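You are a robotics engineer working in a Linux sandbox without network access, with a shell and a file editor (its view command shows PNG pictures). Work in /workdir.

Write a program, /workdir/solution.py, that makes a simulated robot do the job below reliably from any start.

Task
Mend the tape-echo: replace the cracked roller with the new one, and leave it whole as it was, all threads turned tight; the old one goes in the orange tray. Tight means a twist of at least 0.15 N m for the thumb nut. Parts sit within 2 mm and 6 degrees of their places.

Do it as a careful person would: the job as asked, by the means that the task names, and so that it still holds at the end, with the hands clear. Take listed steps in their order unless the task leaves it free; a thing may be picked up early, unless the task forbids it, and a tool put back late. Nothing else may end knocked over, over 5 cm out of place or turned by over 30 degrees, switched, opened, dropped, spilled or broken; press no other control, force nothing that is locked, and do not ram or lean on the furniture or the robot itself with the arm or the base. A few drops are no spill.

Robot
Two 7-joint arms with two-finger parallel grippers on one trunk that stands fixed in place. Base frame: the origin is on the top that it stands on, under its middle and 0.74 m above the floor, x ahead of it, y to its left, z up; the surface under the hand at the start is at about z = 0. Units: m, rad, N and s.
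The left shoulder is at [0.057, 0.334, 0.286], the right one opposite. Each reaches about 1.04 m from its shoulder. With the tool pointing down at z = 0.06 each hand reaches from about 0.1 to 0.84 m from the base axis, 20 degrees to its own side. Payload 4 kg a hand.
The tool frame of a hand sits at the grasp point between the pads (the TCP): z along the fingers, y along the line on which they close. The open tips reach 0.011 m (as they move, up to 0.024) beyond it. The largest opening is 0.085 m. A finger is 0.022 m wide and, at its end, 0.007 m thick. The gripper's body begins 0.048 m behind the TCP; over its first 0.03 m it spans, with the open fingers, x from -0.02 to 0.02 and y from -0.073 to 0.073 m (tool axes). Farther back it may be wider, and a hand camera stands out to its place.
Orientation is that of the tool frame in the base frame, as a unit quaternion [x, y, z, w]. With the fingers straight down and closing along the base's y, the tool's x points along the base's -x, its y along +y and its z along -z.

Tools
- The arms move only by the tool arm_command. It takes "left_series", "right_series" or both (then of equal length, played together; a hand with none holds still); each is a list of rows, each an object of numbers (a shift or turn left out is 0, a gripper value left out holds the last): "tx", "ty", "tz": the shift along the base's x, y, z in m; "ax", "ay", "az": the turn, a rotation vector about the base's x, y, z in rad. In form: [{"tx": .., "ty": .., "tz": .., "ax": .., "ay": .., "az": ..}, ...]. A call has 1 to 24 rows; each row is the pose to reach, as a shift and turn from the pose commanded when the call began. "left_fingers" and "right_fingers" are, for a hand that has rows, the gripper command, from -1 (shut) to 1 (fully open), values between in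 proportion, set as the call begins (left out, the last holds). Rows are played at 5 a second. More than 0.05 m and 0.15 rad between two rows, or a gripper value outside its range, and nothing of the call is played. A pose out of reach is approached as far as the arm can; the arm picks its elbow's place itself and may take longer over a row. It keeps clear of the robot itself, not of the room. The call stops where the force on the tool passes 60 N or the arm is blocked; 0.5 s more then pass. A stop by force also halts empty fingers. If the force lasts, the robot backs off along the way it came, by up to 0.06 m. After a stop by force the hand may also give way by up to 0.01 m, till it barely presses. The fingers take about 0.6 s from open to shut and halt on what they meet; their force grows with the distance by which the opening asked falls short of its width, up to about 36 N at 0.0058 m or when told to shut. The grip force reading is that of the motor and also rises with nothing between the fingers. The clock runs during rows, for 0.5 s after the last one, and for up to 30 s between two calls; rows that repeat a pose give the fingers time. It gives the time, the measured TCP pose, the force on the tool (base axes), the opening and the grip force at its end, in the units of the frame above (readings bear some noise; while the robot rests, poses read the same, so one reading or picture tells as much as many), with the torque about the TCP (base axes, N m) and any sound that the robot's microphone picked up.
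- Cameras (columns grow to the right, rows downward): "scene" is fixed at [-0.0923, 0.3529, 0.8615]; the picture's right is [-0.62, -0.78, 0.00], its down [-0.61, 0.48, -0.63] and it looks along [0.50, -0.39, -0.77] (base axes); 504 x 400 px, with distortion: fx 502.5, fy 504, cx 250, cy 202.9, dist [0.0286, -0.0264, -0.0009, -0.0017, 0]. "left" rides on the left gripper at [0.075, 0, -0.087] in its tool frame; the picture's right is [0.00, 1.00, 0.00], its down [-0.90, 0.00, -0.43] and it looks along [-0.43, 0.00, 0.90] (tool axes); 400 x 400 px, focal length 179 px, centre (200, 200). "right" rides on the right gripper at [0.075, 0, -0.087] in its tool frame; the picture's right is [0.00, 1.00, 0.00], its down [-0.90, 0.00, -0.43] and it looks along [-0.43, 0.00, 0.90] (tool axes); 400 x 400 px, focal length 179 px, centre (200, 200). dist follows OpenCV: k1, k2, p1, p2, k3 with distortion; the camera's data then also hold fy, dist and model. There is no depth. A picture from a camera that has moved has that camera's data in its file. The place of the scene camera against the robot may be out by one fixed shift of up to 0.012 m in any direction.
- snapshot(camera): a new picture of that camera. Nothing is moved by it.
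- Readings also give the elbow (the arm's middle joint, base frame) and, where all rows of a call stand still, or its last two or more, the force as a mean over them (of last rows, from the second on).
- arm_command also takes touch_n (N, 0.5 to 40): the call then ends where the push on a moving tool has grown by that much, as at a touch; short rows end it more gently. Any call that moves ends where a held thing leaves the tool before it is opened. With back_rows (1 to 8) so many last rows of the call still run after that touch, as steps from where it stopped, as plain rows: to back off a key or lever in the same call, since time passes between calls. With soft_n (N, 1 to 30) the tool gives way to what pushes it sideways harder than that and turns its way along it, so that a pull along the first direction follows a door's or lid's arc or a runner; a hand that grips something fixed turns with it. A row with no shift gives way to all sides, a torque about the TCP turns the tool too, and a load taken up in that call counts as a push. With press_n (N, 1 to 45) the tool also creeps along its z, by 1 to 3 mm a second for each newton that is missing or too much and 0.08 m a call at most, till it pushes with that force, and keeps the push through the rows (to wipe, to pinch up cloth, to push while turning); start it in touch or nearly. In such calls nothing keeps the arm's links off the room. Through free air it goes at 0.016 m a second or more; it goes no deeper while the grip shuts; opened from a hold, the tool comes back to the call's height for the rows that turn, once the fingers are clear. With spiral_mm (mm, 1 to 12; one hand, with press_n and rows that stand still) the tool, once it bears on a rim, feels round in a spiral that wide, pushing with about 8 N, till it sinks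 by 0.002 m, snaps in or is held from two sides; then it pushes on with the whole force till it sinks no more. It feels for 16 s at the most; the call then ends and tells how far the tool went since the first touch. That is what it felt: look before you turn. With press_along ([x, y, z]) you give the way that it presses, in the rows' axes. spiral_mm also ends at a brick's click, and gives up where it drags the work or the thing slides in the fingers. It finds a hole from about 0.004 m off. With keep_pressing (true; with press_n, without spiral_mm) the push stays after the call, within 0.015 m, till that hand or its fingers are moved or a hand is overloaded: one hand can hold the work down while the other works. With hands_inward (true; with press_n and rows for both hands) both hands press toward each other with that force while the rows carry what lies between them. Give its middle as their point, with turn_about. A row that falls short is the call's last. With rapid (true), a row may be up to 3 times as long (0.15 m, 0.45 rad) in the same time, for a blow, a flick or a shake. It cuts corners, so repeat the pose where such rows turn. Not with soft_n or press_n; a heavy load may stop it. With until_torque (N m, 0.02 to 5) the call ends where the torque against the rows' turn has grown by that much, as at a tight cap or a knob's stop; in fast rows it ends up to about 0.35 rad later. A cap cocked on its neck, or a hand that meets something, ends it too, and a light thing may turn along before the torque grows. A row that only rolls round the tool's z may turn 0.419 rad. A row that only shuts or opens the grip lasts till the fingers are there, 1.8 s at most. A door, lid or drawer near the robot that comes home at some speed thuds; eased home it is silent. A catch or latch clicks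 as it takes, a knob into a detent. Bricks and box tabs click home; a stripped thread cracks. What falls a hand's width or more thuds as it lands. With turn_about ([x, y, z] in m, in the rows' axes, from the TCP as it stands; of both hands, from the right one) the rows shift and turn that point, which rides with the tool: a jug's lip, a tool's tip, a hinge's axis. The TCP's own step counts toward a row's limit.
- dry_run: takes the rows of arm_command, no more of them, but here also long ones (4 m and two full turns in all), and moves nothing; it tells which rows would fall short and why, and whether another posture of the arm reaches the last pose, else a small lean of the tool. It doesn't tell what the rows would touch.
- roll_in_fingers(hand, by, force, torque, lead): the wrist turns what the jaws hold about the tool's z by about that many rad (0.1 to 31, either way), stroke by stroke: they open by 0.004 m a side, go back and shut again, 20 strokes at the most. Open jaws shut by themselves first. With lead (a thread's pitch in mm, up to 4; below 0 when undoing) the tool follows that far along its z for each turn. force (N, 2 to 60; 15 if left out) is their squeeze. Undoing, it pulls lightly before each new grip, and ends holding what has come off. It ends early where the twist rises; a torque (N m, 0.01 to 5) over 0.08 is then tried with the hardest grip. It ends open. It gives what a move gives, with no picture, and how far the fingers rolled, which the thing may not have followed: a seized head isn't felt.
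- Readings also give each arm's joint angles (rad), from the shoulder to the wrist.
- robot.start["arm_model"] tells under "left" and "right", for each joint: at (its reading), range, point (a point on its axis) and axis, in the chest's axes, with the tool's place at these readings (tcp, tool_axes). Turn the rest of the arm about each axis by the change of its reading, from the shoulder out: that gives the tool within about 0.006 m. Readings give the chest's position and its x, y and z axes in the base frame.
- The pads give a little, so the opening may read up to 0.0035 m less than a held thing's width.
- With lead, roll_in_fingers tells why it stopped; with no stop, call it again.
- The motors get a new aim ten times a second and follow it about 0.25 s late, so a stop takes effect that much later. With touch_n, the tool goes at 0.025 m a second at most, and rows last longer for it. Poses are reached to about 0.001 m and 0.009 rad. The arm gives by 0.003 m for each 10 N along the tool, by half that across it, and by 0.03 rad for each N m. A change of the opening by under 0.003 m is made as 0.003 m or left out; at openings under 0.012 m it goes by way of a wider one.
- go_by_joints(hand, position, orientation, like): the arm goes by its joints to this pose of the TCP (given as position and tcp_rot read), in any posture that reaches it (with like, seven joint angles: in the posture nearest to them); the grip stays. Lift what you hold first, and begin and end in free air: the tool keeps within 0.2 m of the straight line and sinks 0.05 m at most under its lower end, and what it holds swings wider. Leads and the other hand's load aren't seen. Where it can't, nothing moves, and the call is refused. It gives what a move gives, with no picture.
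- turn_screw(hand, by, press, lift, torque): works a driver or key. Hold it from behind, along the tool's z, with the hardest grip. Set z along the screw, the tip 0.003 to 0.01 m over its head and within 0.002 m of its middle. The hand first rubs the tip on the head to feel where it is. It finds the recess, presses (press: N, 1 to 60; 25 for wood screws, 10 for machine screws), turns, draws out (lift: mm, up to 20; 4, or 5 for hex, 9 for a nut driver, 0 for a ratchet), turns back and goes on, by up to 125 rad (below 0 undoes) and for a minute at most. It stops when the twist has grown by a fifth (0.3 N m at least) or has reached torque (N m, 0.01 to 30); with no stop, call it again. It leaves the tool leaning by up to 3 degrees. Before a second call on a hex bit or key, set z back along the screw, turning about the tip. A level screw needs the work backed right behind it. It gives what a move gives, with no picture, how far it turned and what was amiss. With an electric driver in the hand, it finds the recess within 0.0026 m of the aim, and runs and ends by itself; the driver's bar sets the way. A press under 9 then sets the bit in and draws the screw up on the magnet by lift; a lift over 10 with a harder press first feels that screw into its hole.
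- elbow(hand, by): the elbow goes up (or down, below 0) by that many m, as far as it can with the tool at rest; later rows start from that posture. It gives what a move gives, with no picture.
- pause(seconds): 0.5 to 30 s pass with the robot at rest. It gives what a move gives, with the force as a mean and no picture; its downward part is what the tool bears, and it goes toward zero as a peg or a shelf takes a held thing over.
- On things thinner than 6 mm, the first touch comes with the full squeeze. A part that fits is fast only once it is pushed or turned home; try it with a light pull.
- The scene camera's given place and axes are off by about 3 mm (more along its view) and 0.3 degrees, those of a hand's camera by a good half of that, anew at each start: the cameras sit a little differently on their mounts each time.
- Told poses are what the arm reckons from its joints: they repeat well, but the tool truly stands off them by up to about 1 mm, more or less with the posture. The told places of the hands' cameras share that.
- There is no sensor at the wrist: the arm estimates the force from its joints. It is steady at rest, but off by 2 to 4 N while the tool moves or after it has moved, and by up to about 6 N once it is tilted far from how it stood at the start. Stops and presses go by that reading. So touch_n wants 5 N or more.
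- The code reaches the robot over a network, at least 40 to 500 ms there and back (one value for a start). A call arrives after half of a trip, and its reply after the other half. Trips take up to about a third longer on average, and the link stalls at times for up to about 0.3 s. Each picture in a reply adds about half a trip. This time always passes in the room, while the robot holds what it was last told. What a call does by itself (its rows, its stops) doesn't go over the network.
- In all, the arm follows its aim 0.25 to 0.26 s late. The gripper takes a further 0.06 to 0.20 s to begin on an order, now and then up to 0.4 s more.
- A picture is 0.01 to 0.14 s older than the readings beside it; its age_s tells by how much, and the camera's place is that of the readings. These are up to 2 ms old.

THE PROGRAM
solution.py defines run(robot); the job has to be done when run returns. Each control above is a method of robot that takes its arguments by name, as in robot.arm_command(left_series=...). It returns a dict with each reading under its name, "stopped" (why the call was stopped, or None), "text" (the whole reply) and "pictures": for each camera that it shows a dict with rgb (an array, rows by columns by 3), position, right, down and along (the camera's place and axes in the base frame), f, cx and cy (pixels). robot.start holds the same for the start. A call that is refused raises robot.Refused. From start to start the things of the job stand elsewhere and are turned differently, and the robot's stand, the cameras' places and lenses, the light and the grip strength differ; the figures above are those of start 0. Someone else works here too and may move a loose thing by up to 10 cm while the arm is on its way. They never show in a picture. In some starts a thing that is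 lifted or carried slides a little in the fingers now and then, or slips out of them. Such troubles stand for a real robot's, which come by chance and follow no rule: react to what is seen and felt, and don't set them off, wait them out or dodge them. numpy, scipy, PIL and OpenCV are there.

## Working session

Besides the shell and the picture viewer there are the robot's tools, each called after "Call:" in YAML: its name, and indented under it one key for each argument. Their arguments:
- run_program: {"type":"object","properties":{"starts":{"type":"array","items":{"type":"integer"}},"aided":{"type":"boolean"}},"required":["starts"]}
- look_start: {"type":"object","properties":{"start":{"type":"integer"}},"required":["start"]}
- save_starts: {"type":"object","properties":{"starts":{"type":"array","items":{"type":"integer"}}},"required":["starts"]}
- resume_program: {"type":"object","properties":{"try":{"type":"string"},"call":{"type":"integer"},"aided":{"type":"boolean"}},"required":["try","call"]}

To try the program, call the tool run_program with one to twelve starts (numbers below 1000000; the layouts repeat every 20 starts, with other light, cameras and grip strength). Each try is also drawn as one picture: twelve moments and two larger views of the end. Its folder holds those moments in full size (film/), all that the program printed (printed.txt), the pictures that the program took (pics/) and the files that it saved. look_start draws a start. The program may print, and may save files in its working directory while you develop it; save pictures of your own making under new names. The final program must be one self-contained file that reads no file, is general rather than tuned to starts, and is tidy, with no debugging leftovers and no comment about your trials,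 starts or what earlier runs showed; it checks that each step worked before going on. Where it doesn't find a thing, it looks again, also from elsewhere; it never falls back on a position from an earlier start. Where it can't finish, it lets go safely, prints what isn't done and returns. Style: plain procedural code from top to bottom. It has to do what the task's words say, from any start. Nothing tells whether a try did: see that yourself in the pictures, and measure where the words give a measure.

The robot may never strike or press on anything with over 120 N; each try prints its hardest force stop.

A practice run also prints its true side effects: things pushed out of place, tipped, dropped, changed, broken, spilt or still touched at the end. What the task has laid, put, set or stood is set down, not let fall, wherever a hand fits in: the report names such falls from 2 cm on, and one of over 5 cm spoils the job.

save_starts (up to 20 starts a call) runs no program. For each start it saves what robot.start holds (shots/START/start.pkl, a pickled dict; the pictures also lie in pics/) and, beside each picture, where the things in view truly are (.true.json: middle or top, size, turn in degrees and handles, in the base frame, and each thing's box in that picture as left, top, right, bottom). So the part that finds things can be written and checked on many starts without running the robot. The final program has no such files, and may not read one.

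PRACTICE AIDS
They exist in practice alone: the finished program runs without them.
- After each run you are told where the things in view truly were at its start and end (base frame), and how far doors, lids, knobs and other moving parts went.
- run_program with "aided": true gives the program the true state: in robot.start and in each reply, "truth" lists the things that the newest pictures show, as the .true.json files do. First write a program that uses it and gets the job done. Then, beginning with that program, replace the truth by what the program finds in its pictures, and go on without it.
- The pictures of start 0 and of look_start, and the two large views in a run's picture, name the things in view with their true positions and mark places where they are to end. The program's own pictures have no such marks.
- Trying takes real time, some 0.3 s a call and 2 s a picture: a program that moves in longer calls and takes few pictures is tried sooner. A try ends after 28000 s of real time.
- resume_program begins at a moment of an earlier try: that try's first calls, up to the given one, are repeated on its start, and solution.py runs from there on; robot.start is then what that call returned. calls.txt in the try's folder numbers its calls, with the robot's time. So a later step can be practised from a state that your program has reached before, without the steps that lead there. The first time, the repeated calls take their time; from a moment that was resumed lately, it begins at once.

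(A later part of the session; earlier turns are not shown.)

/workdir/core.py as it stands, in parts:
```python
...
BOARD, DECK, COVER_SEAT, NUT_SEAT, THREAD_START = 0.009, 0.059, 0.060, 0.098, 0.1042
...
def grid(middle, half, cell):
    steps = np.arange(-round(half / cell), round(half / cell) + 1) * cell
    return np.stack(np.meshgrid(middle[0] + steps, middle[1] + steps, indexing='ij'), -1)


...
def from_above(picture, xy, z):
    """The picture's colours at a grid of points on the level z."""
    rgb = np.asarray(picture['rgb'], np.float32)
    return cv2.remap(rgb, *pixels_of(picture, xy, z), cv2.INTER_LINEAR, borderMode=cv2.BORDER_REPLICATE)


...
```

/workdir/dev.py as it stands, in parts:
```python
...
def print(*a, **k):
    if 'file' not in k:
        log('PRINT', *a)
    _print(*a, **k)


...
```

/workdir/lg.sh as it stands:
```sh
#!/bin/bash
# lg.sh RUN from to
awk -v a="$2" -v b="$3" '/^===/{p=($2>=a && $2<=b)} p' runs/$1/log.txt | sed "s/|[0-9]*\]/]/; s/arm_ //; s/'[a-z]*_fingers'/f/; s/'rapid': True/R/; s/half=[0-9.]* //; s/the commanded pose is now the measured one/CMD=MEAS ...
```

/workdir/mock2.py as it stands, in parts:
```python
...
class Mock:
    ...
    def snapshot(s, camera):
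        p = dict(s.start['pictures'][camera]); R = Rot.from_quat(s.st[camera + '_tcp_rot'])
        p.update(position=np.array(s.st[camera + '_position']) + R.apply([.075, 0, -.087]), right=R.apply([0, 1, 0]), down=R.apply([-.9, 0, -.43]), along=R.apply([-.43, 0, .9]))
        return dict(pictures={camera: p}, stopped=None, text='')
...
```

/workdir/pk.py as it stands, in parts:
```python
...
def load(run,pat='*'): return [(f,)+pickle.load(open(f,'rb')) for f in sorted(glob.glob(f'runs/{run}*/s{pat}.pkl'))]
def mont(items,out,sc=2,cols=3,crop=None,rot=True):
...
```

View /workdir/runs/022_start114/film.png

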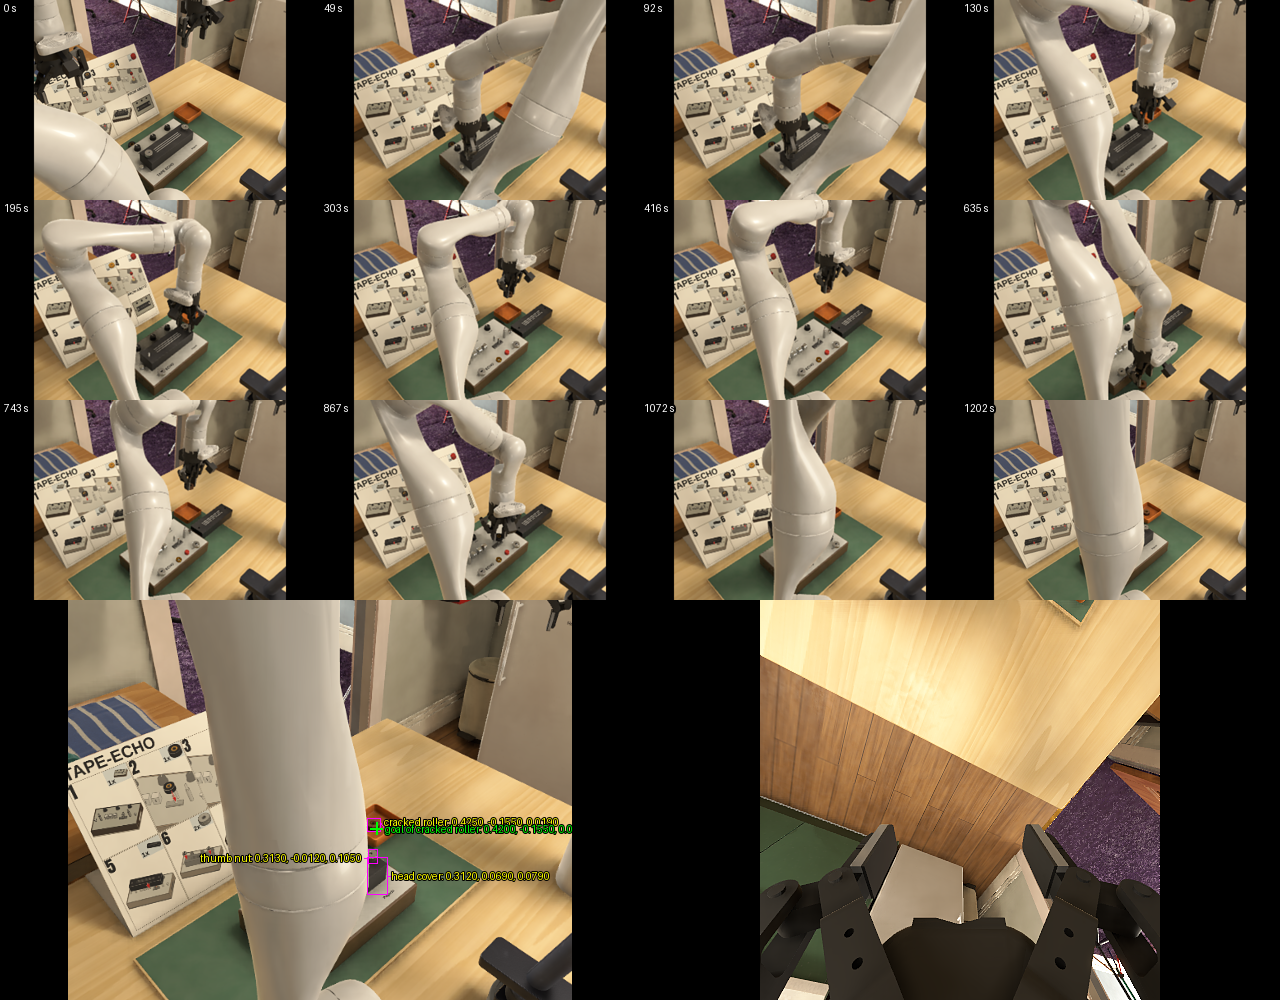

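```bash
cd /workdir && ls runs/022_start114 && ls runs/022_start114/pics | wc -l && ls runs/022_start114/pics | head -60 && head -c 1500 runs/022_start114/calls.txt; cat pk.py
```

```text
calls.txt
film
film.png
pics
printed.txt
solution.py
410
000_left.json
000_left.png
000_right.json
000_right.png
000_scene.json
000_scene.png
004_left.json
004_left.png
007_right.json
007_right.png
014_left.json
014_left.png
016_left.json
016_left.png
018_left.json
018_left.png
021_left.json
021_left.png
023_left.json
023_left.png
065_left.json
065_left.png
067_left.json
067_left.png
103_left.json
103_left.png
105_left.json
105_left.png
107_left.json
107_left.png
109_left.json
109_left.png
125_left.json
125_left.png
127_left.json
127_left.png
141_left.json
141_left.png
143_left.json
143_left.png
158_left.json
158_left.png
160_left.json
160_left.png
168_left.json
168_left.png
171_left.json
171_left.png
174_left.json
174_left.png
177_left.json
177_left.png
179_left.json
179_left.png
182_left.json
182_left.png
184_left.json
184_left.png
187_left.json
187_left.png
1 1.8 s arm_command
2 3.1 s arm_command
3 4.0 s arm_command
4 4.2 s snapshot
5 5.2 s arm_command
6 5.5 s snapshot
7 18.4 s arm_command
8 19.6 s arm_command
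9 22.5 s arm_command
10 26.1 s arm_command
11 26.4 s snapshot
12 28.3 s arm_command
13 28.5 s snapshot
14 30.3 s arm_command
15 30.5 s snapshot
16 35.8 s arm_command
17 36.1 s snapshot
18 37.1 s arm_command
19 37.4 s snapshot
20 39.5 s arm_command
21 40.9 s arm_command
22 42.8 s arm_command
23 44.3 s arm_command
24 49.5 s arm_command
25 55.0 s arm_command
26 60.2 s arm_command
27 65.7 s arm_command
28 71.0 s arm_command
29 76.2 s arm_command
30 81.6 s arm_command
31 87.1 s arm_command
32 92.3 s arm_command
33 97.9 s arm_command
34 103.4 s arm_command
35 109.3 s arm_command
36 114.9 s arm_command
37 116.2 s arm_command
38 117.6 s arm_command
39 119.0 s arm_command
40 120.1 s arm_command
41 122.2 s arm_command
42 123.5 s arm_command
43 124.4 s arm_command
44 125.3 s arm_command
45 128.6 s arm_command
46 128.8 s snapshot
47 129.9 s arm_command
48 130.1 s snapshot
49 132.2 s arm_command
50 133.6 s arm_command
51 135.5 s arm_command
52 137.4 s arm_command
53 142.6 s arm_command
54 149.1 s arm_command
55 155.0 s arm_command
56 160.4 s arm_command
57 166.2 s arm_command
58 171.7 s arm_command
59 177.7 s arm_command
60 183.2 s arm_command
61 189.0 s arm_command
62 194.5 s arm_command
63 200.3 s arm_command
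64 205.8 s arm_command
65 211.3 s arm_command
66 212.6 s arm_command
67 213.9 s arm_command
68 215.4 s arm_command
69 216.3 s import pickle,glob,numpy as np
from PIL import Image, ImageDraw
def load(run,pat='*'): return [(f,)+pickle.load(open(f,'rb')) for f in sorted(glob.glob(f'runs/{run}*/s{pat}.pkl'))]
def mont(items,out,sc=2,cols=3,crop=None,rot=True):
    ims=[]
    for name,rgb in items:
        im=Image.fromarray(np.ascontiguousarray(rgb))
        if rot: im=im.rotate(180)
        if crop: im=im.crop(crop)
        im=im.resize((int(im.width*sc),int(im.height*sc)),Image.BICUBIC)
        ImageDraw.Draw(im).text((3,3),name,fill=(255,255,0)); ims.append(im)
    w=max(i.width for i in ims); h=max(i.height for i in ims)
    W=Image.new('RGB',(w*cols,h*((len(ims)+cols-1)//cols)))
    for k,i in enumerate(ims): W.paste(i,((k%cols)*w,(k//cols)*h))
    W.save(out)
import cv2
def proj(p,X):
    d=np.asarray(X,float)-p['position']
    z=d@p['along']
    return np.stack([p['cx']+p['f']*(d@p['right'])/z, p['cy']+p.get('fy',p['f'])*(d@p['down'])/z],-1)
def rect(p,c,z,half,res,off=-0.5):
    xs=np.arange(half[0],-half[0],-res); ys=np.arange(half[1],-half[1],-res)
    X=np.stack(np.broadcast_arrays(c[0]+xs[:,None],c[1]+ys[None,:],z),-1)
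    uv=(proj(p,X)+off).astype(np.float32)
    return cv2.remap(p['rgb'],uv[...,0],uv[...,1],cv2.INTER_CUBIC)
def grid(im,half,res,step=0.01):
    im=im.copy()
    for x in np.arange(-0.2,0.2,step):
        for y in np.arange(-0.2,0.2,step):
            cv2.circle(im,(int(round((half[1]-y)/res)),int(round((half[0]-x)/res))),1 if abs(x)+abs(y)>1e-6 else 3,(0,255,255),-1)
    return im
```

```bash
cd /workdir && cat runs/022_start114/pics/168_left.json; cat > t114.py <<'E'
import json,glob,numpy as np,cv2
from PIL import Image
import core,pk
def loadp(f):
    d=json.load(open(f.replace('.png','.json')))
    d={k:(np.array(v) if isinstance(v,list) else v) for k,v in d.items()}
    d['rgb']=np.array(Image.open(f).convert('RGB'))
    return d
if __name__=='__main__':
    fs=sorted(glob.glob('runs/022_start114/pics/*_left.png'))
    sel=[f for f in fs if 166<=int(f.split('/')[-1][:3])<=200][:12]
    pk.mont([(f.split('/')[-1],np.array(Image.open(f).convert('RGB'))) for f in sel],'v/a.png',sc=0.9,cols=4)
E
python3 t114.py
```

```text
{"position": [0.3426, -0.1542, 0.2198], "right": [-0.0008, 1.0, -0.0013], "down": [0.9032, 0.0013, 0.4294], "along": [0.4294, -0.0008, -0.9032], "f": 178.9, "cx": 200.0, "cy": 200.0, "age_s": 0.023}
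```

View /workdir/v/a.png

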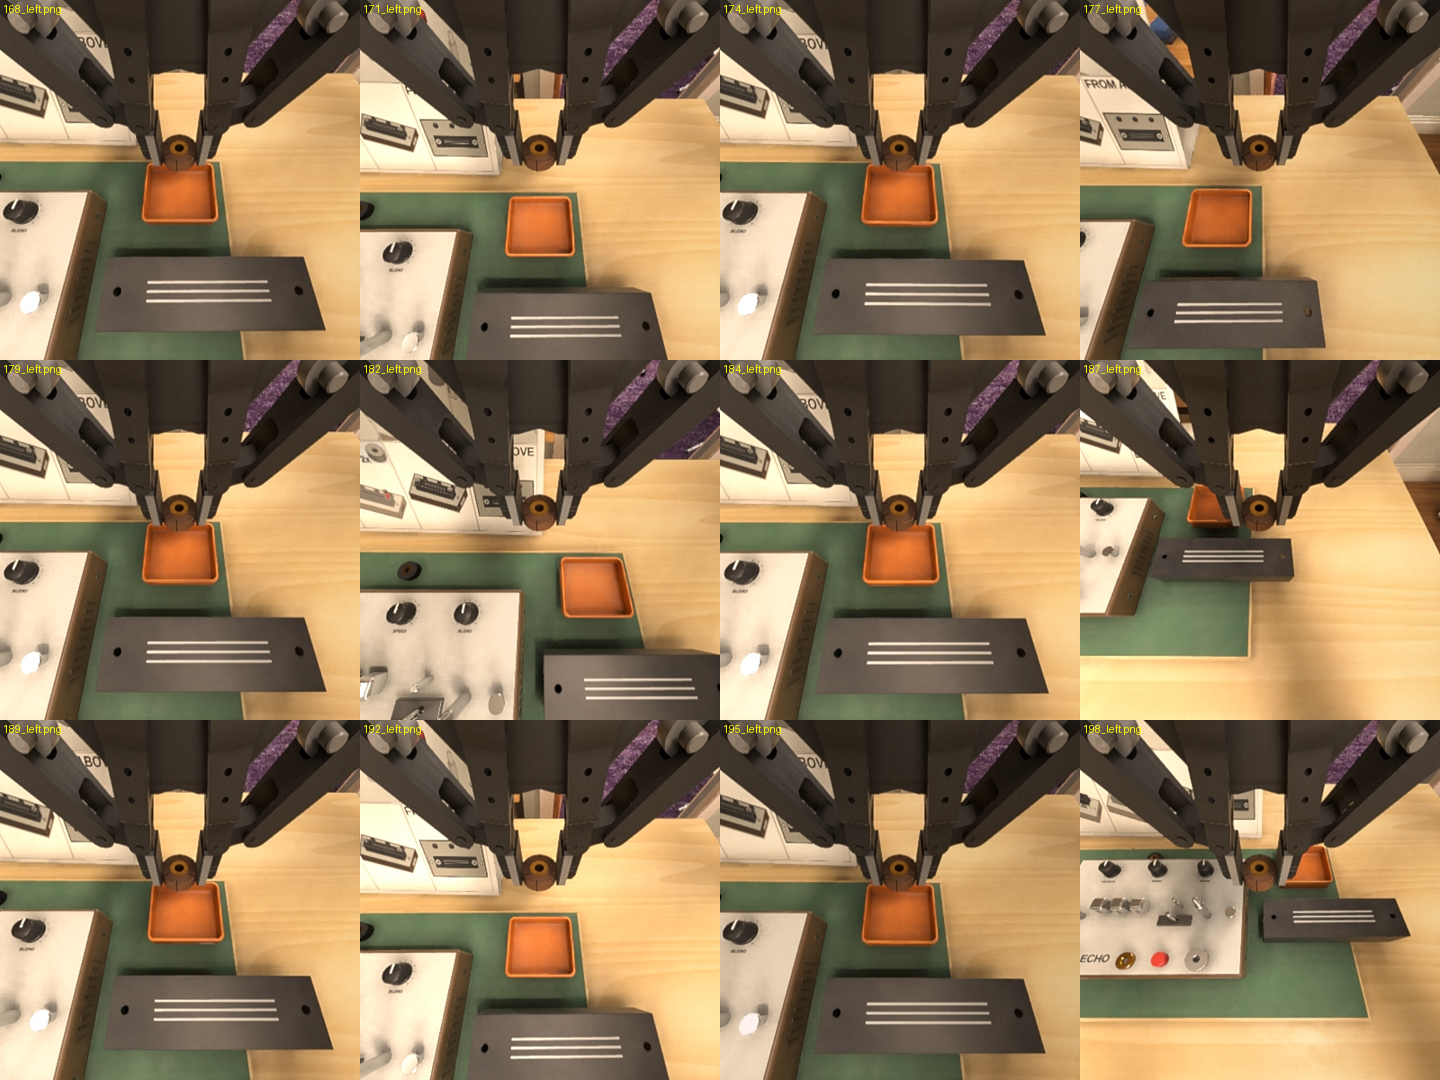

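```bash
cd /workdir && cat > t114b.py <<'E'
from t114 import *
from core import *
ims=[]
for n in (168,171,174,179):
    p=loadp(f'runs/022_start114/pics/{n}_left.png')
    xy=grid((0.42,-0.155),0.11,0.001)
    im=from_above(p,xy,BOARD+0.022)
    red, green, blue = np.moveaxis(np.log(im + 8), -1, 0)
    orange = np.uint8((red - green > 0.4) & (green - blue > 0.3))
    orange = cv2.morphologyEx(orange, cv2.MORPH_OPEN, np.ones((3, 3), np.uint8))
    outl=cv2.findContours(orange, cv2.RETR_EXTERNAL, cv2.CHAIN_APPROX_SIMPLE)[0]
    o=max(outl,key=cv2.contourArea); print(n,cv2.minAreaRect(o),cv2.contourArea(o))
    ims+= [(str(n),np.uint8(im)),('m',np.dstack([orange*255]*3))]
pk.mont(ims,'v/a.png',sc=1.5,cols=4)
E
python3 t114b.py
```

```text
168 ((111.0, 131.0), (128.0, 90.0), 90.0) 8247.0
171 ((111.0, 108.5), (79.0, 90.0), 90.0) 6968.0
174 ((111.0, 131.5), (131.0, 90.0), 90.0) 8376.5
179 ((110.5, 130.0), (128.0, 89.0), 90.0) 8186.5
```

View /workdir/v/a.png

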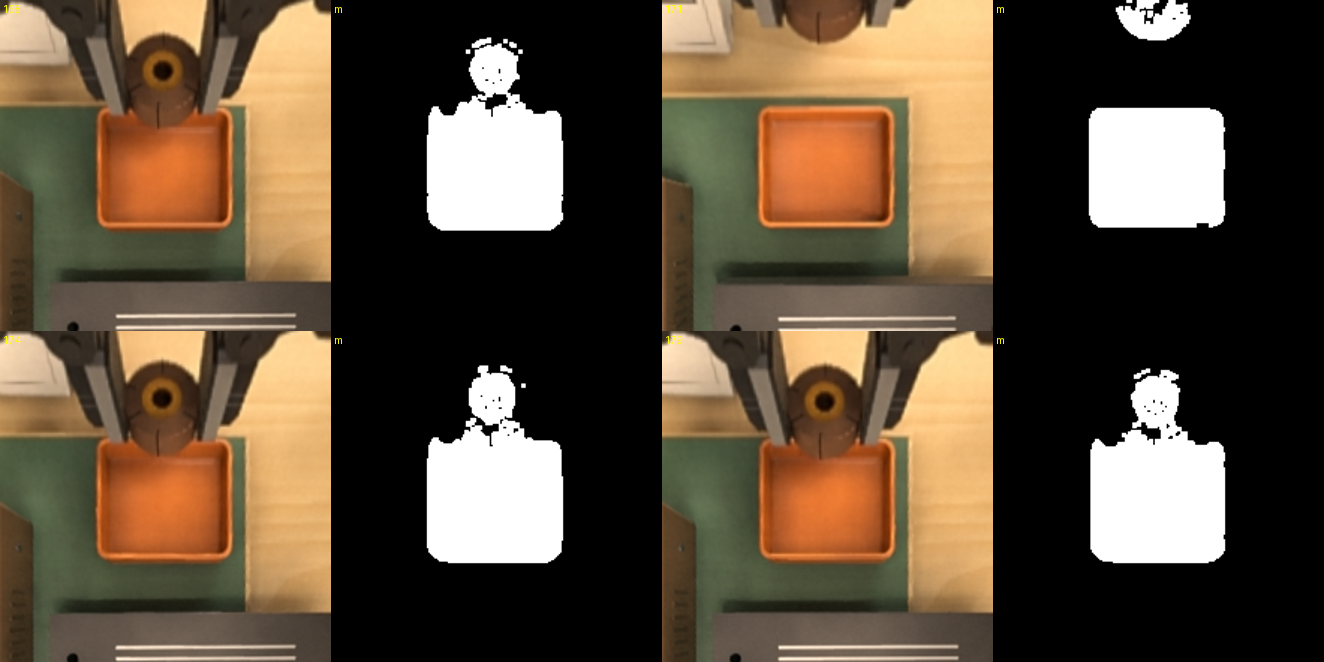

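```bash
cd /workdir && python3 - <<'E'
from t114 import *
fs=sorted(glob.glob('runs/022_start112/pics/*_left.png'))
for f in fs:
    d=loadp(f); print(f[-12:],np.round(d['position']-0*d['along'],3), np.round(np.degrees(np.arctan2(d['down'][1],d['down'][0]))))
E
sed -n 215,290p runs/022_start112/calls.txt | tr '\n' ';'
```

```text
000_left.png [0.348 0.341 0.484] -0.0
007_left.png [0.254 0.169 0.406] -0.0
016_left.png [0.39  0.072 0.246] -180.0
018_left.png [ 0.314 -0.004  0.247] 90.0
020_left.png [0.239 0.072 0.247] -0.0
023_left.png [0.238 0.151 0.244] 0.0
025_left.png [0.238 0.152 0.243] 0.0
066_left.png [ 0.237 -0.012  0.244] 0.0
068_left.png [ 0.238 -0.013  0.244] -0.0
104_left.png [ 0.313 -0.005  0.246] 90.0
106_left.png [ 0.314 -0.005  0.246] 90.0
108_left.png [ 0.313 -0.006  0.246] 90.0
110_left.png [ 0.313 -0.005  0.247] 90.0
118_left.png [ 0.313 -0.005  0.246] 90.0
120_left.png [ 0.313 -0.005  0.246] 90.0
122_left.png [ 0.312 -0.005  0.247] 90.0
124_left.png [ 0.314 -0.006  0.246] 90.0
140_left.png [0.239 0.058 0.223] -27.0
142_left.png [0.238 0.058 0.223] -27.0
156_left.png [0.239 0.058 0.213] -27.0
158_left.png [0.239 0.059 0.213] -27.0
172_left.png [0.239 0.059 0.207] -26.0
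174_left.png [0.238 0.058 0.207] -26.0
182_left.png [ 0.346 -0.153  0.22 ] 0.0
184_left.png [ 0.344 -0.155  0.219] 0.0
193_left.png [ 0.42  -0.229  0.156] 91.0
195_left.png [ 0.419 -0.23   0.157] 91.0
199_left.png [ 0.345 -0.156  0.22 ] 0.0
201_left.png [ 0.345 -0.156  0.22 ] 0.0
206_left.png [0.354 0.193 0.152] 31.0
208_left.png [0.356 0.195 0.154] 30.0
221_left.png [0.24  0.058 0.208] -27.0
223_left.png [0.239 0.059 0.207] -27.0
227_left.png [0.182 0.074 0.197] 0.0
229_left.png [0.181 0.074 0.197] 0.0
243_left.png [0.237 0.059 0.214] -27.0
245_left.png [0.237 0.058 0.214] -27.0
249_left.png [0.183 0.034 0.2  ] 0.0
251_left.png [0.183 0.034 0.2  ] 0.0
271_left.png [0.183 0.032 0.2  ] 0.0
273_left.png [0.18  0.034 0.2  ] 0.0
275_left.png [0.181 0.034 0.199] 1.0
277_left.png [0.18  0.034 0.2  ] 0.0
288_left.png [0.182 0.034 0.2  ] 0.0
290_left.png [0.182 0.034 0.2  ] 0.0
302_left.png [0.239 0.058 0.222] -27.0
304_left.png [0.238 0.058 0.222] -27.0
309_left.png [ 0.317 -0.255  0.195] 90.0
311_left.png [ 0.318 -0.255  0.195] 90.0
323_left.png [ 0.313 -0.005  0.247] 90.0
325_left.png [ 0.313 -0.007  0.247] 90.0
334_left.png [0.334 0.15  0.204] -180.0
336_left.png [0.334 0.15  0.204] -180.0
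373_left.png [ 0.334 -0.009  0.204] -180.0
375_left.png [ 0.334 -0.01   0.204] -180.0
215 390.9 s snapshot;216 392.3 s arm_command;217 393.9 s arm_command;218 395.1 s arm_command;219 396.2 s arm_command;220 397.2 s arm_command;221 398.6 s arm_command;222 399.3 s arm_command;223 402.5 s arm_command;224 419.7 s arm_command;225 420.6 s arm_command;226 421.4 s arm_command;227 422.8 s arm_command;228 423.6 s arm_command;229 425.5 s arm_command;230 426.7 s arm_command;231 427.5 s arm_command;232 428.8 s arm_command;233 428.8 s snapshot;234 429.7 s arm_command;235 429.8 s snapshot;236 430.8 s arm_command;237 430.8 s snapshot;238 431.7 s arm_command;239 431.8 s snapshot;240 433.2 s arm_command;241 435.0 s arm_command;242 436.2 s arm_command;243 437.4 s arm_command;244 438.2 s arm_command;245 440.1 s arm_command;246 441.3 s arm_command;247 442.1 s arm_command;248 443.4 s arm_command;249 443.4 s snapshot;250 444.3 s arm_command;251 444.4 s snapshot;252 445.8 s arm_command;253 447.6 s arm_command;254 449.0 s arm_command;255 450.1 s arm_command;256 450.9 s arm_command;257 452.4 s arm_command;258 453.2 s arm_command;259 456.4 s arm_command;260 457.7 s arm_command;261 458.5 s arm_command;262 459.8 s arm_command;263 459.9 s snapshot;264 460.7 s arm_command;265 460.8 s snapshot;266 461.7 s arm_command;267 463.8 s arm_command;268 466.0 s arm_command;269 466.1 s snapshot;270 467.3 s arm_command;271 467.4 s snapshot;272 469.1 s arm_command;273 470.9 s arm_command;274 472.9 s arm_command;275 474.0 s arm_command;276 475.0 s arm_command;277 476.8 s arm_command;278 477.6 s arm_command;279 479.9 s arm_command;280 481.1 s arm_command;281 481.9 s arm_command;282 483.1 s arm_command;283 483.2 s snapshot;284 484.7 s arm_command;285 484.9 s snapshot;286 486.4 s arm_command;287 488.0 s arm_command;288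 490.0 s arm_command;289 490.7 s arm_command;290 491.5 s arm_command;
```

```bash
cd /workdir && python3 - <<'E'
from t114 import *
sel=[140,243,245,249,251,271,273,275,277,288,290,302]
pk.mont([(str(n),np.array(Image.open(f'runs/022_start112/pics/{n}_left.png').convert('RGB'))) for n in sel],'v/a.png',sc=2.2,cols=4,crop=(120,130,280,290))
E
```

```text
(no output)
```

View /workdir/v/a.png

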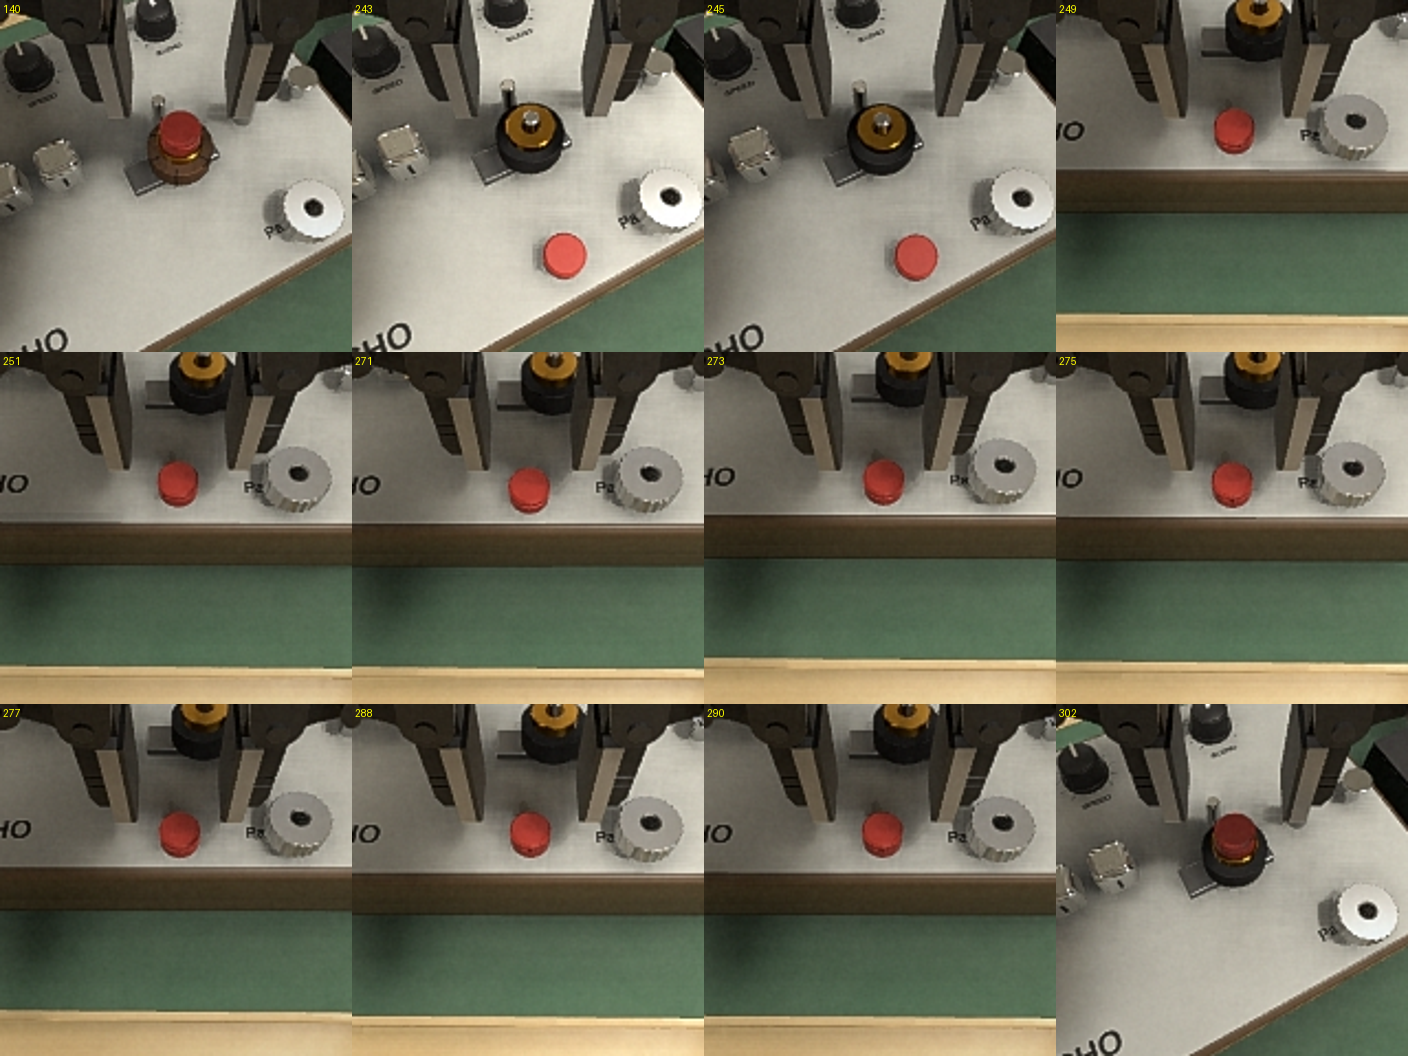

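```bash
cd /workdir && cat > solution.py <<'E'
def run(robot):
    print(robot.start['text'])
    robot.snapshot(camera='left')
    print(robot.pause(seconds=0.5)['text'])
E
cat mk.py dev.py
```

```text
"""mk.py [stop=N] [resume=RUN:INDEX] [extra=file]"""
import sys, pickle, glob
a = dict(x.split('=') for x in sys.argv[1:])
dev = open('dev.py').read()
if 'stop' in a: dev = dev.replace('STOP_AFTER = None', f"STOP_AFTER = {a['stop']}")
if 'resume' in a:
    run, i = a['resume'].split(':')
    n, st = pickle.load(open(glob.glob(f'runs/{run}*/state{int(i):02d}.pk')[0], 'rb'))
    dev = dev.replace('RESUME = None', f"RESUME = ({i}, {pickle.dumps(st)!r})")
    print('resume after own call', n)
src = open('core.py').read() + dev + (open(a['extra']).read() if 'extra' in a else '')
compile(src, 'solution.py', 'exec')
open('solution.py', 'w').write(src)


# ================================================================ DEV WRAPPER
import pickle, time, traceback
RESUME = None
STOP_AFTER = None
MAX_CALLS, MAX_CLOCK = 900, 1500
D = dict(n=0, k=0, truth=None, t0=None, last=None, errs=[])
TRUE = {'left nut': 'thumb nut', 'right nut': 'thumb nut', 'old roller': 'cracked roller', 'new roller': 'new roller',
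        'spacer': 'brass spacer', 'cap': 'spindle cap', 'cover': 'head cover', 'tray': 'scrap tray'}


def log(*a):
    with open('log.txt', 'a') as f:
        print(*a, file=f)


class Proxy:
    def __init__(s, robot):
        s.robot, s.start, s.Refused = robot, robot.start, robot.Refused
        D['t0'] = robot.start['clock']; D['last'] = robot.start; D['truth'] = robot.start.get('truth')

    def __getattr__(s, k):
        def call(**kw):
            D['n'] += 1
            if D['n'] > MAX_CALLS or D['last']['clock'] - D['t0'] > MAX_CLOCK:
                raise SystemExit('budget')
            try:
                r = getattr(s.robot, k)(**kw)
            except s.Refused as e:
                log(f"{D['n']} REFUSED {k} {e} {kw}")
                raise
            if 'truth' in r:
                D['truth'] = r['truth']
            if k == 'snapshot':
                D['k'] += 1
                return r
            D['last'] = r
            h = job['hand']
            skip = ('left_', 'right_', 'chest', 'clock', 'left joints', 'right joints')
            extra = [l for l in r['text'].split('\n') if not l.startswith(skip)]
            m = measured_of(r, h)
            opts = {a: (round(b, 2) if isinstance(b, float) else b) for a, b in kw.items() if 'series' not in a and a != 'hand'}
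            n = len(kw.get(h + '_series', []))
            z = Rotation.from_quat(r[h + '_tcp_rot']).apply([0, 0, 1])
            log(f"{D['n']} [{r['clock']:.1f}|{time.time() % 1e4:.0f}] {k[:4]} {h[0]} n{n} {np.round(m[:3], 4).tolist()} y={np.degrees(m[3]):.1f} l={np.degrees(np.arcsin(min(1, np.hypot(z[0], z[1])))):.1f}"
                f" F={r[h + '_force']} g={r[h + '_finger_gap']} ff={r[h + '_finger_force']} {opts or ''} {extra or ''}")
            return r
        return call


def measured_of(r, h):
    x, y, _ = Rotation.from_quat(r[h + '_tcp_rot']).apply([-1, 0, 0])
    return np.append(r[h + '_position'], nearest_turn(np.arctan2(y, x), SIDE[h] * (2.0 - r[h + '_joint angles'][6]), 2 * np.pi))


_look, _see, _see_round, _run = look, see, see_round, run


def look():
    p = _look()
    state = {k: v for k, v in job.items() if k not in ('robot', 'reading')}
    ok, jpg = cv2.imencode('.png', np.asarray(p['rgb'])[..., ::-1])
    pickle.dump((p, D['truth'], dict(job=state, step=D.get('step'), clock=D['last']['clock'])), open(f"s{D['k']:03d}.pkl", 'wb'))
    return p


def see_round(*a):
    hit = _see_round(*a)
    D.setdefault('scores', []).append(None if hit is None else round(float(hit[0]), 2))
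    return hit


def see(picture, name, near, half):
    t = time.process_time(); D['scores'] = []
    place = _see(picture, name, near, half)
    true = [x for x in D['truth'] or [] if x['name'] == TRUE[name]]
    ref = near if place is None else place
    true = min(true, key=lambda x: apart(x['centre'], ref), default=None)
    err = None if true is None or place is None else np.round((place[:2] - true['centre'][:2]) * 1000, 1).tolist()
    log(f"   SEE s{D['k']:03d} {name} half={half:.3f} -> {None if place is None else np.round(place, 4).tolist()} {D['scores']} err={err}"
        f" true={true and (true['centre'], true['tilt'])} {time.process_time() - t:.1f}s")
    return place


def wrap(index, label, step):
    def go(*a):
        D['step'] = label
        state = {k: v for k, v in job.items() if k not in ('robot', 'reading')}
        if index not in D.setdefault('seen', set()):
            pickle.dump((D['n'], state), open(f'state{index:02d}.pk', 'wb'))
        D['seen'].add(index)
        log(f"=== {index} {label} (after call {D['n']})")
        if STOP_AFTER is not None and index > STOP_AFTER:
            raise Trouble('dev stop')
        step(*a)
    return go


_print = print
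def print(*a, **k):
    if 'file' not in k:
        log('PRINT', *a)
    _print(*a, **k)


def run(robot):
    STEPS[:] = [(s[0], wrap(i, s[0], s[1]), *s[2:]) for i, s in enumerate(STEPS)]
    if RESUME:
        def restore():
            job.update(pickle.loads(RESUME[1]))
        STEPS[:] = [('restore', restore)] + STEPS[RESUME[0]:]
    try:
        _run(Proxy(robot))
    except Exception:
        print(traceback.format_exc())
    print('calls', D['n'], 'clock', D['last']['clock'])
```

Call:
resume_program:
  try: "022_start112"
  call: 223

```text
start 112: the program ran to its end; ended at 404 s after 2 calls; force stops 0; side effects: echo cap is still touched; picture: runs/023_start112/film.png
truly, at the start (base frame, m): new roller middle [0.42, 0.232, 0.015], turned -36.0 degrees; head cover middle [0.313, 0.07, 0.079], turned -90.0 degrees; thumb nut middle [0.313, 0.152, 0.105], turned -90.0 degrees; thumb nut middle [0.313, -0.012, 0.105], turned -90.0 degrees; orange tray top [0.42, -0.155, 0.013], turned -90.0 degrees; echo blend knob middle [0.384, 0.0, 0.067], turned to 0.0 degrees (shut -135.0, open 135.0); echo speed knob middle [0.384, 0.07, 0.067], turned to 0.0 degrees (shut -135.0, open 135.0); leaflet middle [0.607, 0.072, 0.133], turned -92.0 degrees; scrap tray middle [0.42, -0.155, 0.021], turned -90.0 degrees; echo repeats knob middle [0.384, 0.14, 0.067], turned to 0.0 degrees (shut -135.0, open 135.0); tape echo middle [0.325, 0.07, 0.06], turned -90.0 degrees; green parts board middle [0.335, 0.07, 0.005], turned -90.0 degrees
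truly, at the end (base frame, m): new roller middle [0.306, 0.025, 0.07], turned -93.0 degrees; brass spacer middle [0.305, 0.025, 0.079], turned -93.0 degrees; head cover middle [0.317, -0.181, 0.028], turned -90.0 degrees; spindle cap middle [0.307, 0.024, 0.089], turned -97.0 degrees; thumb nut middle [0.259, 0.15, 0.066], turned -61.0 degrees; thumb nut middle [0.258, -0.011, 0.066], turned -64.0 degrees; cracked roller middle [0.42, -0.155, 0.019], turned -63.0 degrees; orange tray top [0.42, -0.156, 0.013], turned -90.0 degrees; tape echo middle [0.324, 0.07, 0.06], turned -90.0 degrees; echo blend knob middle [0.383, 0.0, 0.067], turned to -0.0 degrees (shut -135.0, open 135.0); echo speed knob middle [0.383, 0.07, 0.067], turned to -0.0 degrees (shut -135.0, open 135.0); green parts board middle [0.335, 0.07, 0.005], turned -90.0 degrees; echo repeats knob middle [0.383, 0.14, 0.067], turned to -0.0 degrees (shut -135.0, open 135.0); scrap tray middle [0.42, -0.156, 0.021], turned -90.0 degrees; leaflet middle [0.607, 0.072, 0.133], turned -92.0 degrees
truly, parts that move: echo blend knob turns from -135 (shut) to 135 (open) degrees: 0 at the start, 0 to 0 on the way, -0 at the end; echo speed knob turns from -135 (shut) to 135 (open) degrees: 0 at the start, 0 to 0 on the way, -0 at the end; echo repeats knob turns from -135 (shut) to 135 (open) degrees: 0 at the start, 0 to 0 on the way, -0 at the end
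clock: 402.5
left_position: [0.3065, 0.024, 0.1062]
left_tcp_rot: [0.231, 0.973, 0.001, 0.001]
left_force: [-0.5, 0.3, 2.4]
left_moment: [-0.14, -0.13, 0.22]
left_finger_gap: 0.0152
left_finger_force: 35.8
left_joint angles: [0.143, 0.878, -1.236, 1.951, 0.97, 1.08, 1.791]
left_elbow: [0.3781, 0.294, 0.5588]
right_position: [0.3799, -0.5201, 0.3599]
right_tcp_rot: [0.523, 0.852, 0.0, 0.002]
right_force: [0.1, -0.3, -1.4]
right_moment: [0.16, 0.1, 0.14]
right_finger_gap: 0.0853
right_finger_force: 0.1
right_joint angles: [-0.429, 0.136, 0.129, 1.541, -0.017, 1.463, 2.601]
right_elbow: [0.1108, -0.3591, 0.7029]
left joints allow a turn about the tool's z of: [1.571, -6.283]
chest position: [-0.0, 0.0001, 0.2859]
chest axes: [[1.0, 0.0, 0.0], [0.0, 1.0, 0.0], [0.0, 0.0, 1.0]]
stopped in row 13 (left hand): the force on the tool changed by as much as was asked; the commanded pose now lies on the row's line, as far along as the tool got
clock: 403.7
left_position: [0.3063, 0.0241, 0.106]
left_tcp_rot: [0.231, 0.973, 0.001, 0.0]
left_force: [-1.5, 0.8, 1.9]
left_mean force: [-1.1, 0.53, 1.81]
left_moment: [-0.16, -0.14, 0.22]
left_finger_gap: 0.0152
left_finger_force: 35.7
left_joint angles: [0.143, 0.878, -1.236, 1.951, 0.97, 1.08, 1.791]
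left_elbow: [0.3781, 0.294, 0.5588]
right_position: [0.3799, -0.5201, 0.3599]
right_tcp_rot: [0.523, 0.852, 0.0, 0.002]
right_force: [-0.1, -0.1, -1.2]
right_mean force: [-0.06, -0.16, -1.35]
right_moment: [0.14, 0.06, 0.14]
right_finger_gap: 0.0853
right_finger_force: 0.1
right_joint angles: [-0.429, 0.136, 0.129, 1.541, -0.017, 1.463, 2.601]
right_elbow: [0.1108, -0.3591, 0.7029]
chest position: [-0.0, 0.0001, 0.2859]
chest axes: [[1.0, 0.0, 0.0], [0.0, 1.0, 0.0], [0.0, 0.0, 1.0]]
```

Call:
resume_program:
  try: "022_start112"
  call: 224

```text
start 112: the program ran to its end; ended at 421 s after 2 calls; force stops 0; side effects: echo is still touched; echo cap is still touched; picture: runs/024_start112/film.png
truly, at the start (base frame, m): new roller middle [0.42, 0.232, 0.015], turned -36.0 degrees; head cover middle [0.313, 0.07, 0.079], turned -90.0 degrees; thumb nut middle [0.313, 0.152, 0.105], turned -90.0 degrees; thumb nut middle [0.313, -0.012, 0.105], turned -90.0 degrees; orange tray top [0.42, -0.155, 0.013], turned -90.0 degrees; echo blend knob middle [0.384, 0.0, 0.067], turned to 0.0 degrees (shut -135.0, open 135.0); echo speed knob middle [0.384, 0.07, 0.067], turned to 0.0 degrees (shut -135.0, open 135.0); leaflet middle [0.607, 0.072, 0.133], turned -92.0 degrees; scrap tray middle [0.42, -0.155, 0.021], turned -90.0 degrees; echo repeats knob middle [0.384, 0.14, 0.067], turned to 0.0 degrees (shut -135.0, open 135.0); tape echo middle [0.325, 0.07, 0.06], turned -90.0 degrees; green parts board middle [0.335, 0.07, 0.005], turned -90.0 degrees
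truly, at the end (base frame, m): new roller middle [0.306, 0.025, 0.07], turned -92.0 degrees; brass spacer middle [0.306, 0.025, 0.079], turned -93.0 degrees; head cover middle [0.317, -0.181, 0.028], turned -90.0 degrees; spindle cap middle [0.31, 0.019, 0.09], turned -95.0 degrees; thumb nut middle [0.259, 0.15, 0.066], turned -61.0 degrees; thumb nut middle [0.258, -0.011, 0.066], turned -64.0 degrees; cracked roller middle [0.42, -0.155, 0.019], turned -63.0 degrees; orange tray top [0.42, -0.156, 0.013], turned -90.0 degrees; echo blend knob middle [0.383, 0.0, 0.067], turned to -0.0 degrees (shut -135.0, open 135.0); tape echo middle [0.324, 0.07, 0.06], turned -90.0 degrees; echo speed knob middle [0.383, 0.07, 0.067], turned to -0.0 degrees (shut -135.0, open 135.0); green parts board middle [0.335, 0.07, 0.005], turned -90.0 degrees; echo repeats knob middle [0.383, 0.14, 0.067], turned to -0.0 degrees (shut -135.0, open 135.0); scrap tray middle [0.42, -0.156, 0.021], turned -90.0 degrees; leaflet middle [0.607, 0.072, 0.133], turned -92.0 degrees
truly, parts that move: echo blend knob turns from -135 (shut) to 135 (open) degrees: 0 at the start, 0 to 0 on the way, -0 at the end; echo speed knob turns from -135 (shut) to 135 (open) degrees: 0 at the start, 0 to 0 on the way, -0 at the end; echo repeats knob turns from -135 (shut) to 135 (open) degrees: 0 at the start, 0 to 0 on the way, -0 at the end
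clock: 419.7
left_position: [0.3085, 0.0194, 0.1068]
left_tcp_rot: [0.214, 0.977, -0.002, 0.003]
left_force: [1.0, 0.8, 8.7]
left_mean force: [-1.55, 0.94, 8.97]
left_moment: [-0.29, -0.13, 0.08]
left_finger_gap: 0.0152
left_finger_force: 35.3
left_joint angles: [0.157, 0.862, -1.211, 1.943, 0.958, 1.063, 1.772]
left_elbow: [0.3731, 0.29, 0.564]
right_position: [0.3798, -0.5201, 0.3599]
right_tcp_rot: [0.523, 0.853, 0.0, 0.002]
right_force: [-0.1, -0.2, -1.1]
right_mean force: [-0.07, -0.13, -1.35]
right_moment: [0.14, 0.08, 0.15]
right_finger_gap: 0.0853
right_finger_force: 0.0
right_joint angles: [-0.429, 0.136, 0.129, 1.541, -0.017, 1.463, 2.601]
right_elbow: [0.1109, -0.3591, 0.703]
left joints allow a turn about the tool's z of: [1.571, -6.283]
the left tool went since the first touch: [0.0022, -0.0047, 0.0009]
chest position: [-0.0, 0.0001, 0.2859]
chest axes: [[1.0, 0.0, 0.0001], [0.0, 1.0, 0.0], [-0.0001, 0.0, 1.0]]
clock: 420.9
left_position: [0.3085, 0.0194, 0.1068]
left_tcp_rot: [0.214, 0.977, -0.002, 0.003]
left_force: [0.8, 0.6, 8.5]
left_mean force: [0.79, 0.6, 8.51]
left_moment: [-0.26, -0.14, 0.08]
left_finger_gap: 0.0152
left_finger_force: 35.7
left_joint angles: [0.157, 0.862, -1.211, 1.943, 0.958, 1.063, 1.77]
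left_elbow: [0.3731, 0.29, 0.564]
right_position: [0.3797, -0.5201, 0.3599]
right_tcp_rot: [0.523, 0.853, 0.0, 0.002]
right_force: [-0.1, -0.1, -1.3]
right_mean force: [-0.07, -0.12, -1.3]
right_moment: [0.14, 0.07, 0.14]
right_finger_gap: 0.0853
right_finger_force: 0.1
right_joint angles: [-0.429, 0.136, 0.129, 1.541, -0.017, 1.463, 2.601]
right_elbow: [0.1109, -0.3591, 0.703]
chest position: [-0.0, 0.0001, 0.2859]
chest axes: [[1.0, 0.0, 0.0001], [0.0, 1.0, 0.0], [-0.0001, 0.0, 1.0]]
```

```bash
cd /workdir && for r in runs/018_start10*; do ./lg.sh $(basename $r) 11 11 330 | grep -E "touch_n': 20|spiral" ; done; grep -l "did not snap" runs/*/printed.txt
```

```text
188 [421.5] r n1 [0.2546,-0.075,0.1003] y=-27.0 l=0.2 F=[1.6,-0.3,2.3] g=0.0177 ff=28.5 {'press_n': 9,'spiral_mm': 5} ['the right tool went since the first touch: [-0.0007,-0.0001,-0.0104]','stopped in row 1 (right hand): it sank and bears again,or is held from two sides; CMD=MEAS']
189 [403.8] l n1 [0.2547,0.0257,0.1002] y=-26.3 l=1.2 F=[-2.7,0.0,2.6] g=0.0176 ff=30.1 {'press_n': 9,'spiral_mm': 5} ['the left tool went since the first touch: [-0.0006,0.0007,0.0]','stopped in row 1 (left hand): it sank and bears again,or is held from two sides; CMD=MEAS']
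220 [464.3] l n1 [0.3037,0.0248,0.1004] y=-26.5 l=1.0 F=[0.3,0.1,0.1] g=0.0175 ff=30.0 {'press_n': 9,'spiral_mm': 5} ['the left tool went since the first touch: [-0.0028,0.0009,-0.0104]','stopped in row 1 (left hand): it sank and bears again,or is held from two sides; CMD=MEAS']
193 [394.8] l n1 [0.3034,0.0247,0.1033] y=-26.2 l=1.1 F=[-0.2,-0.3,-0.4] g=0.0178 ff=44.0 {'press_n': 9,'spiral_mm': 5} ['the left tool went since the first touch: [-0.0009,-0.0004,0.0001]','stopped in row 1 (left hand): it sank and bears again,or is held from two sides; CMD=MEAS']
191 [414.6] l n1 [0.304,0.0243,0.1009] y=-26.6 l=0.6 F=[-1.8,3.1,1.0] g=0.0177 ff=36.9 {'press_n': 9,'spiral_mm': 5} ['the left tool went since the first touch: [-0.0024,0.0011,-0.0101]','stopped in row 1 (left hand): it sank and bears again,or is held from two sides; CMD=MEAS']
191 [386.4] r n1 [0.2557,-0.1248,0.1001] y=-27.2 l=0.3 F=[-2.0,-3.1,0.3] g=0.0175 ff=35.8 {'press_n': 9,'spiral_mm': 5} ['the right tool went since the first touch: [-0.0024,-0.0005,-0.0112]','stopped in row 1 (right hand): it sank and bears again,or is held from two sides; CMD=MEAS']
runs/015_start70/printed.txt
runs/016_start53/printed.txt
runs/020_start45/printed.txt
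runs/021_start58/printed.txt
runs/022_start112/printed.txt
```

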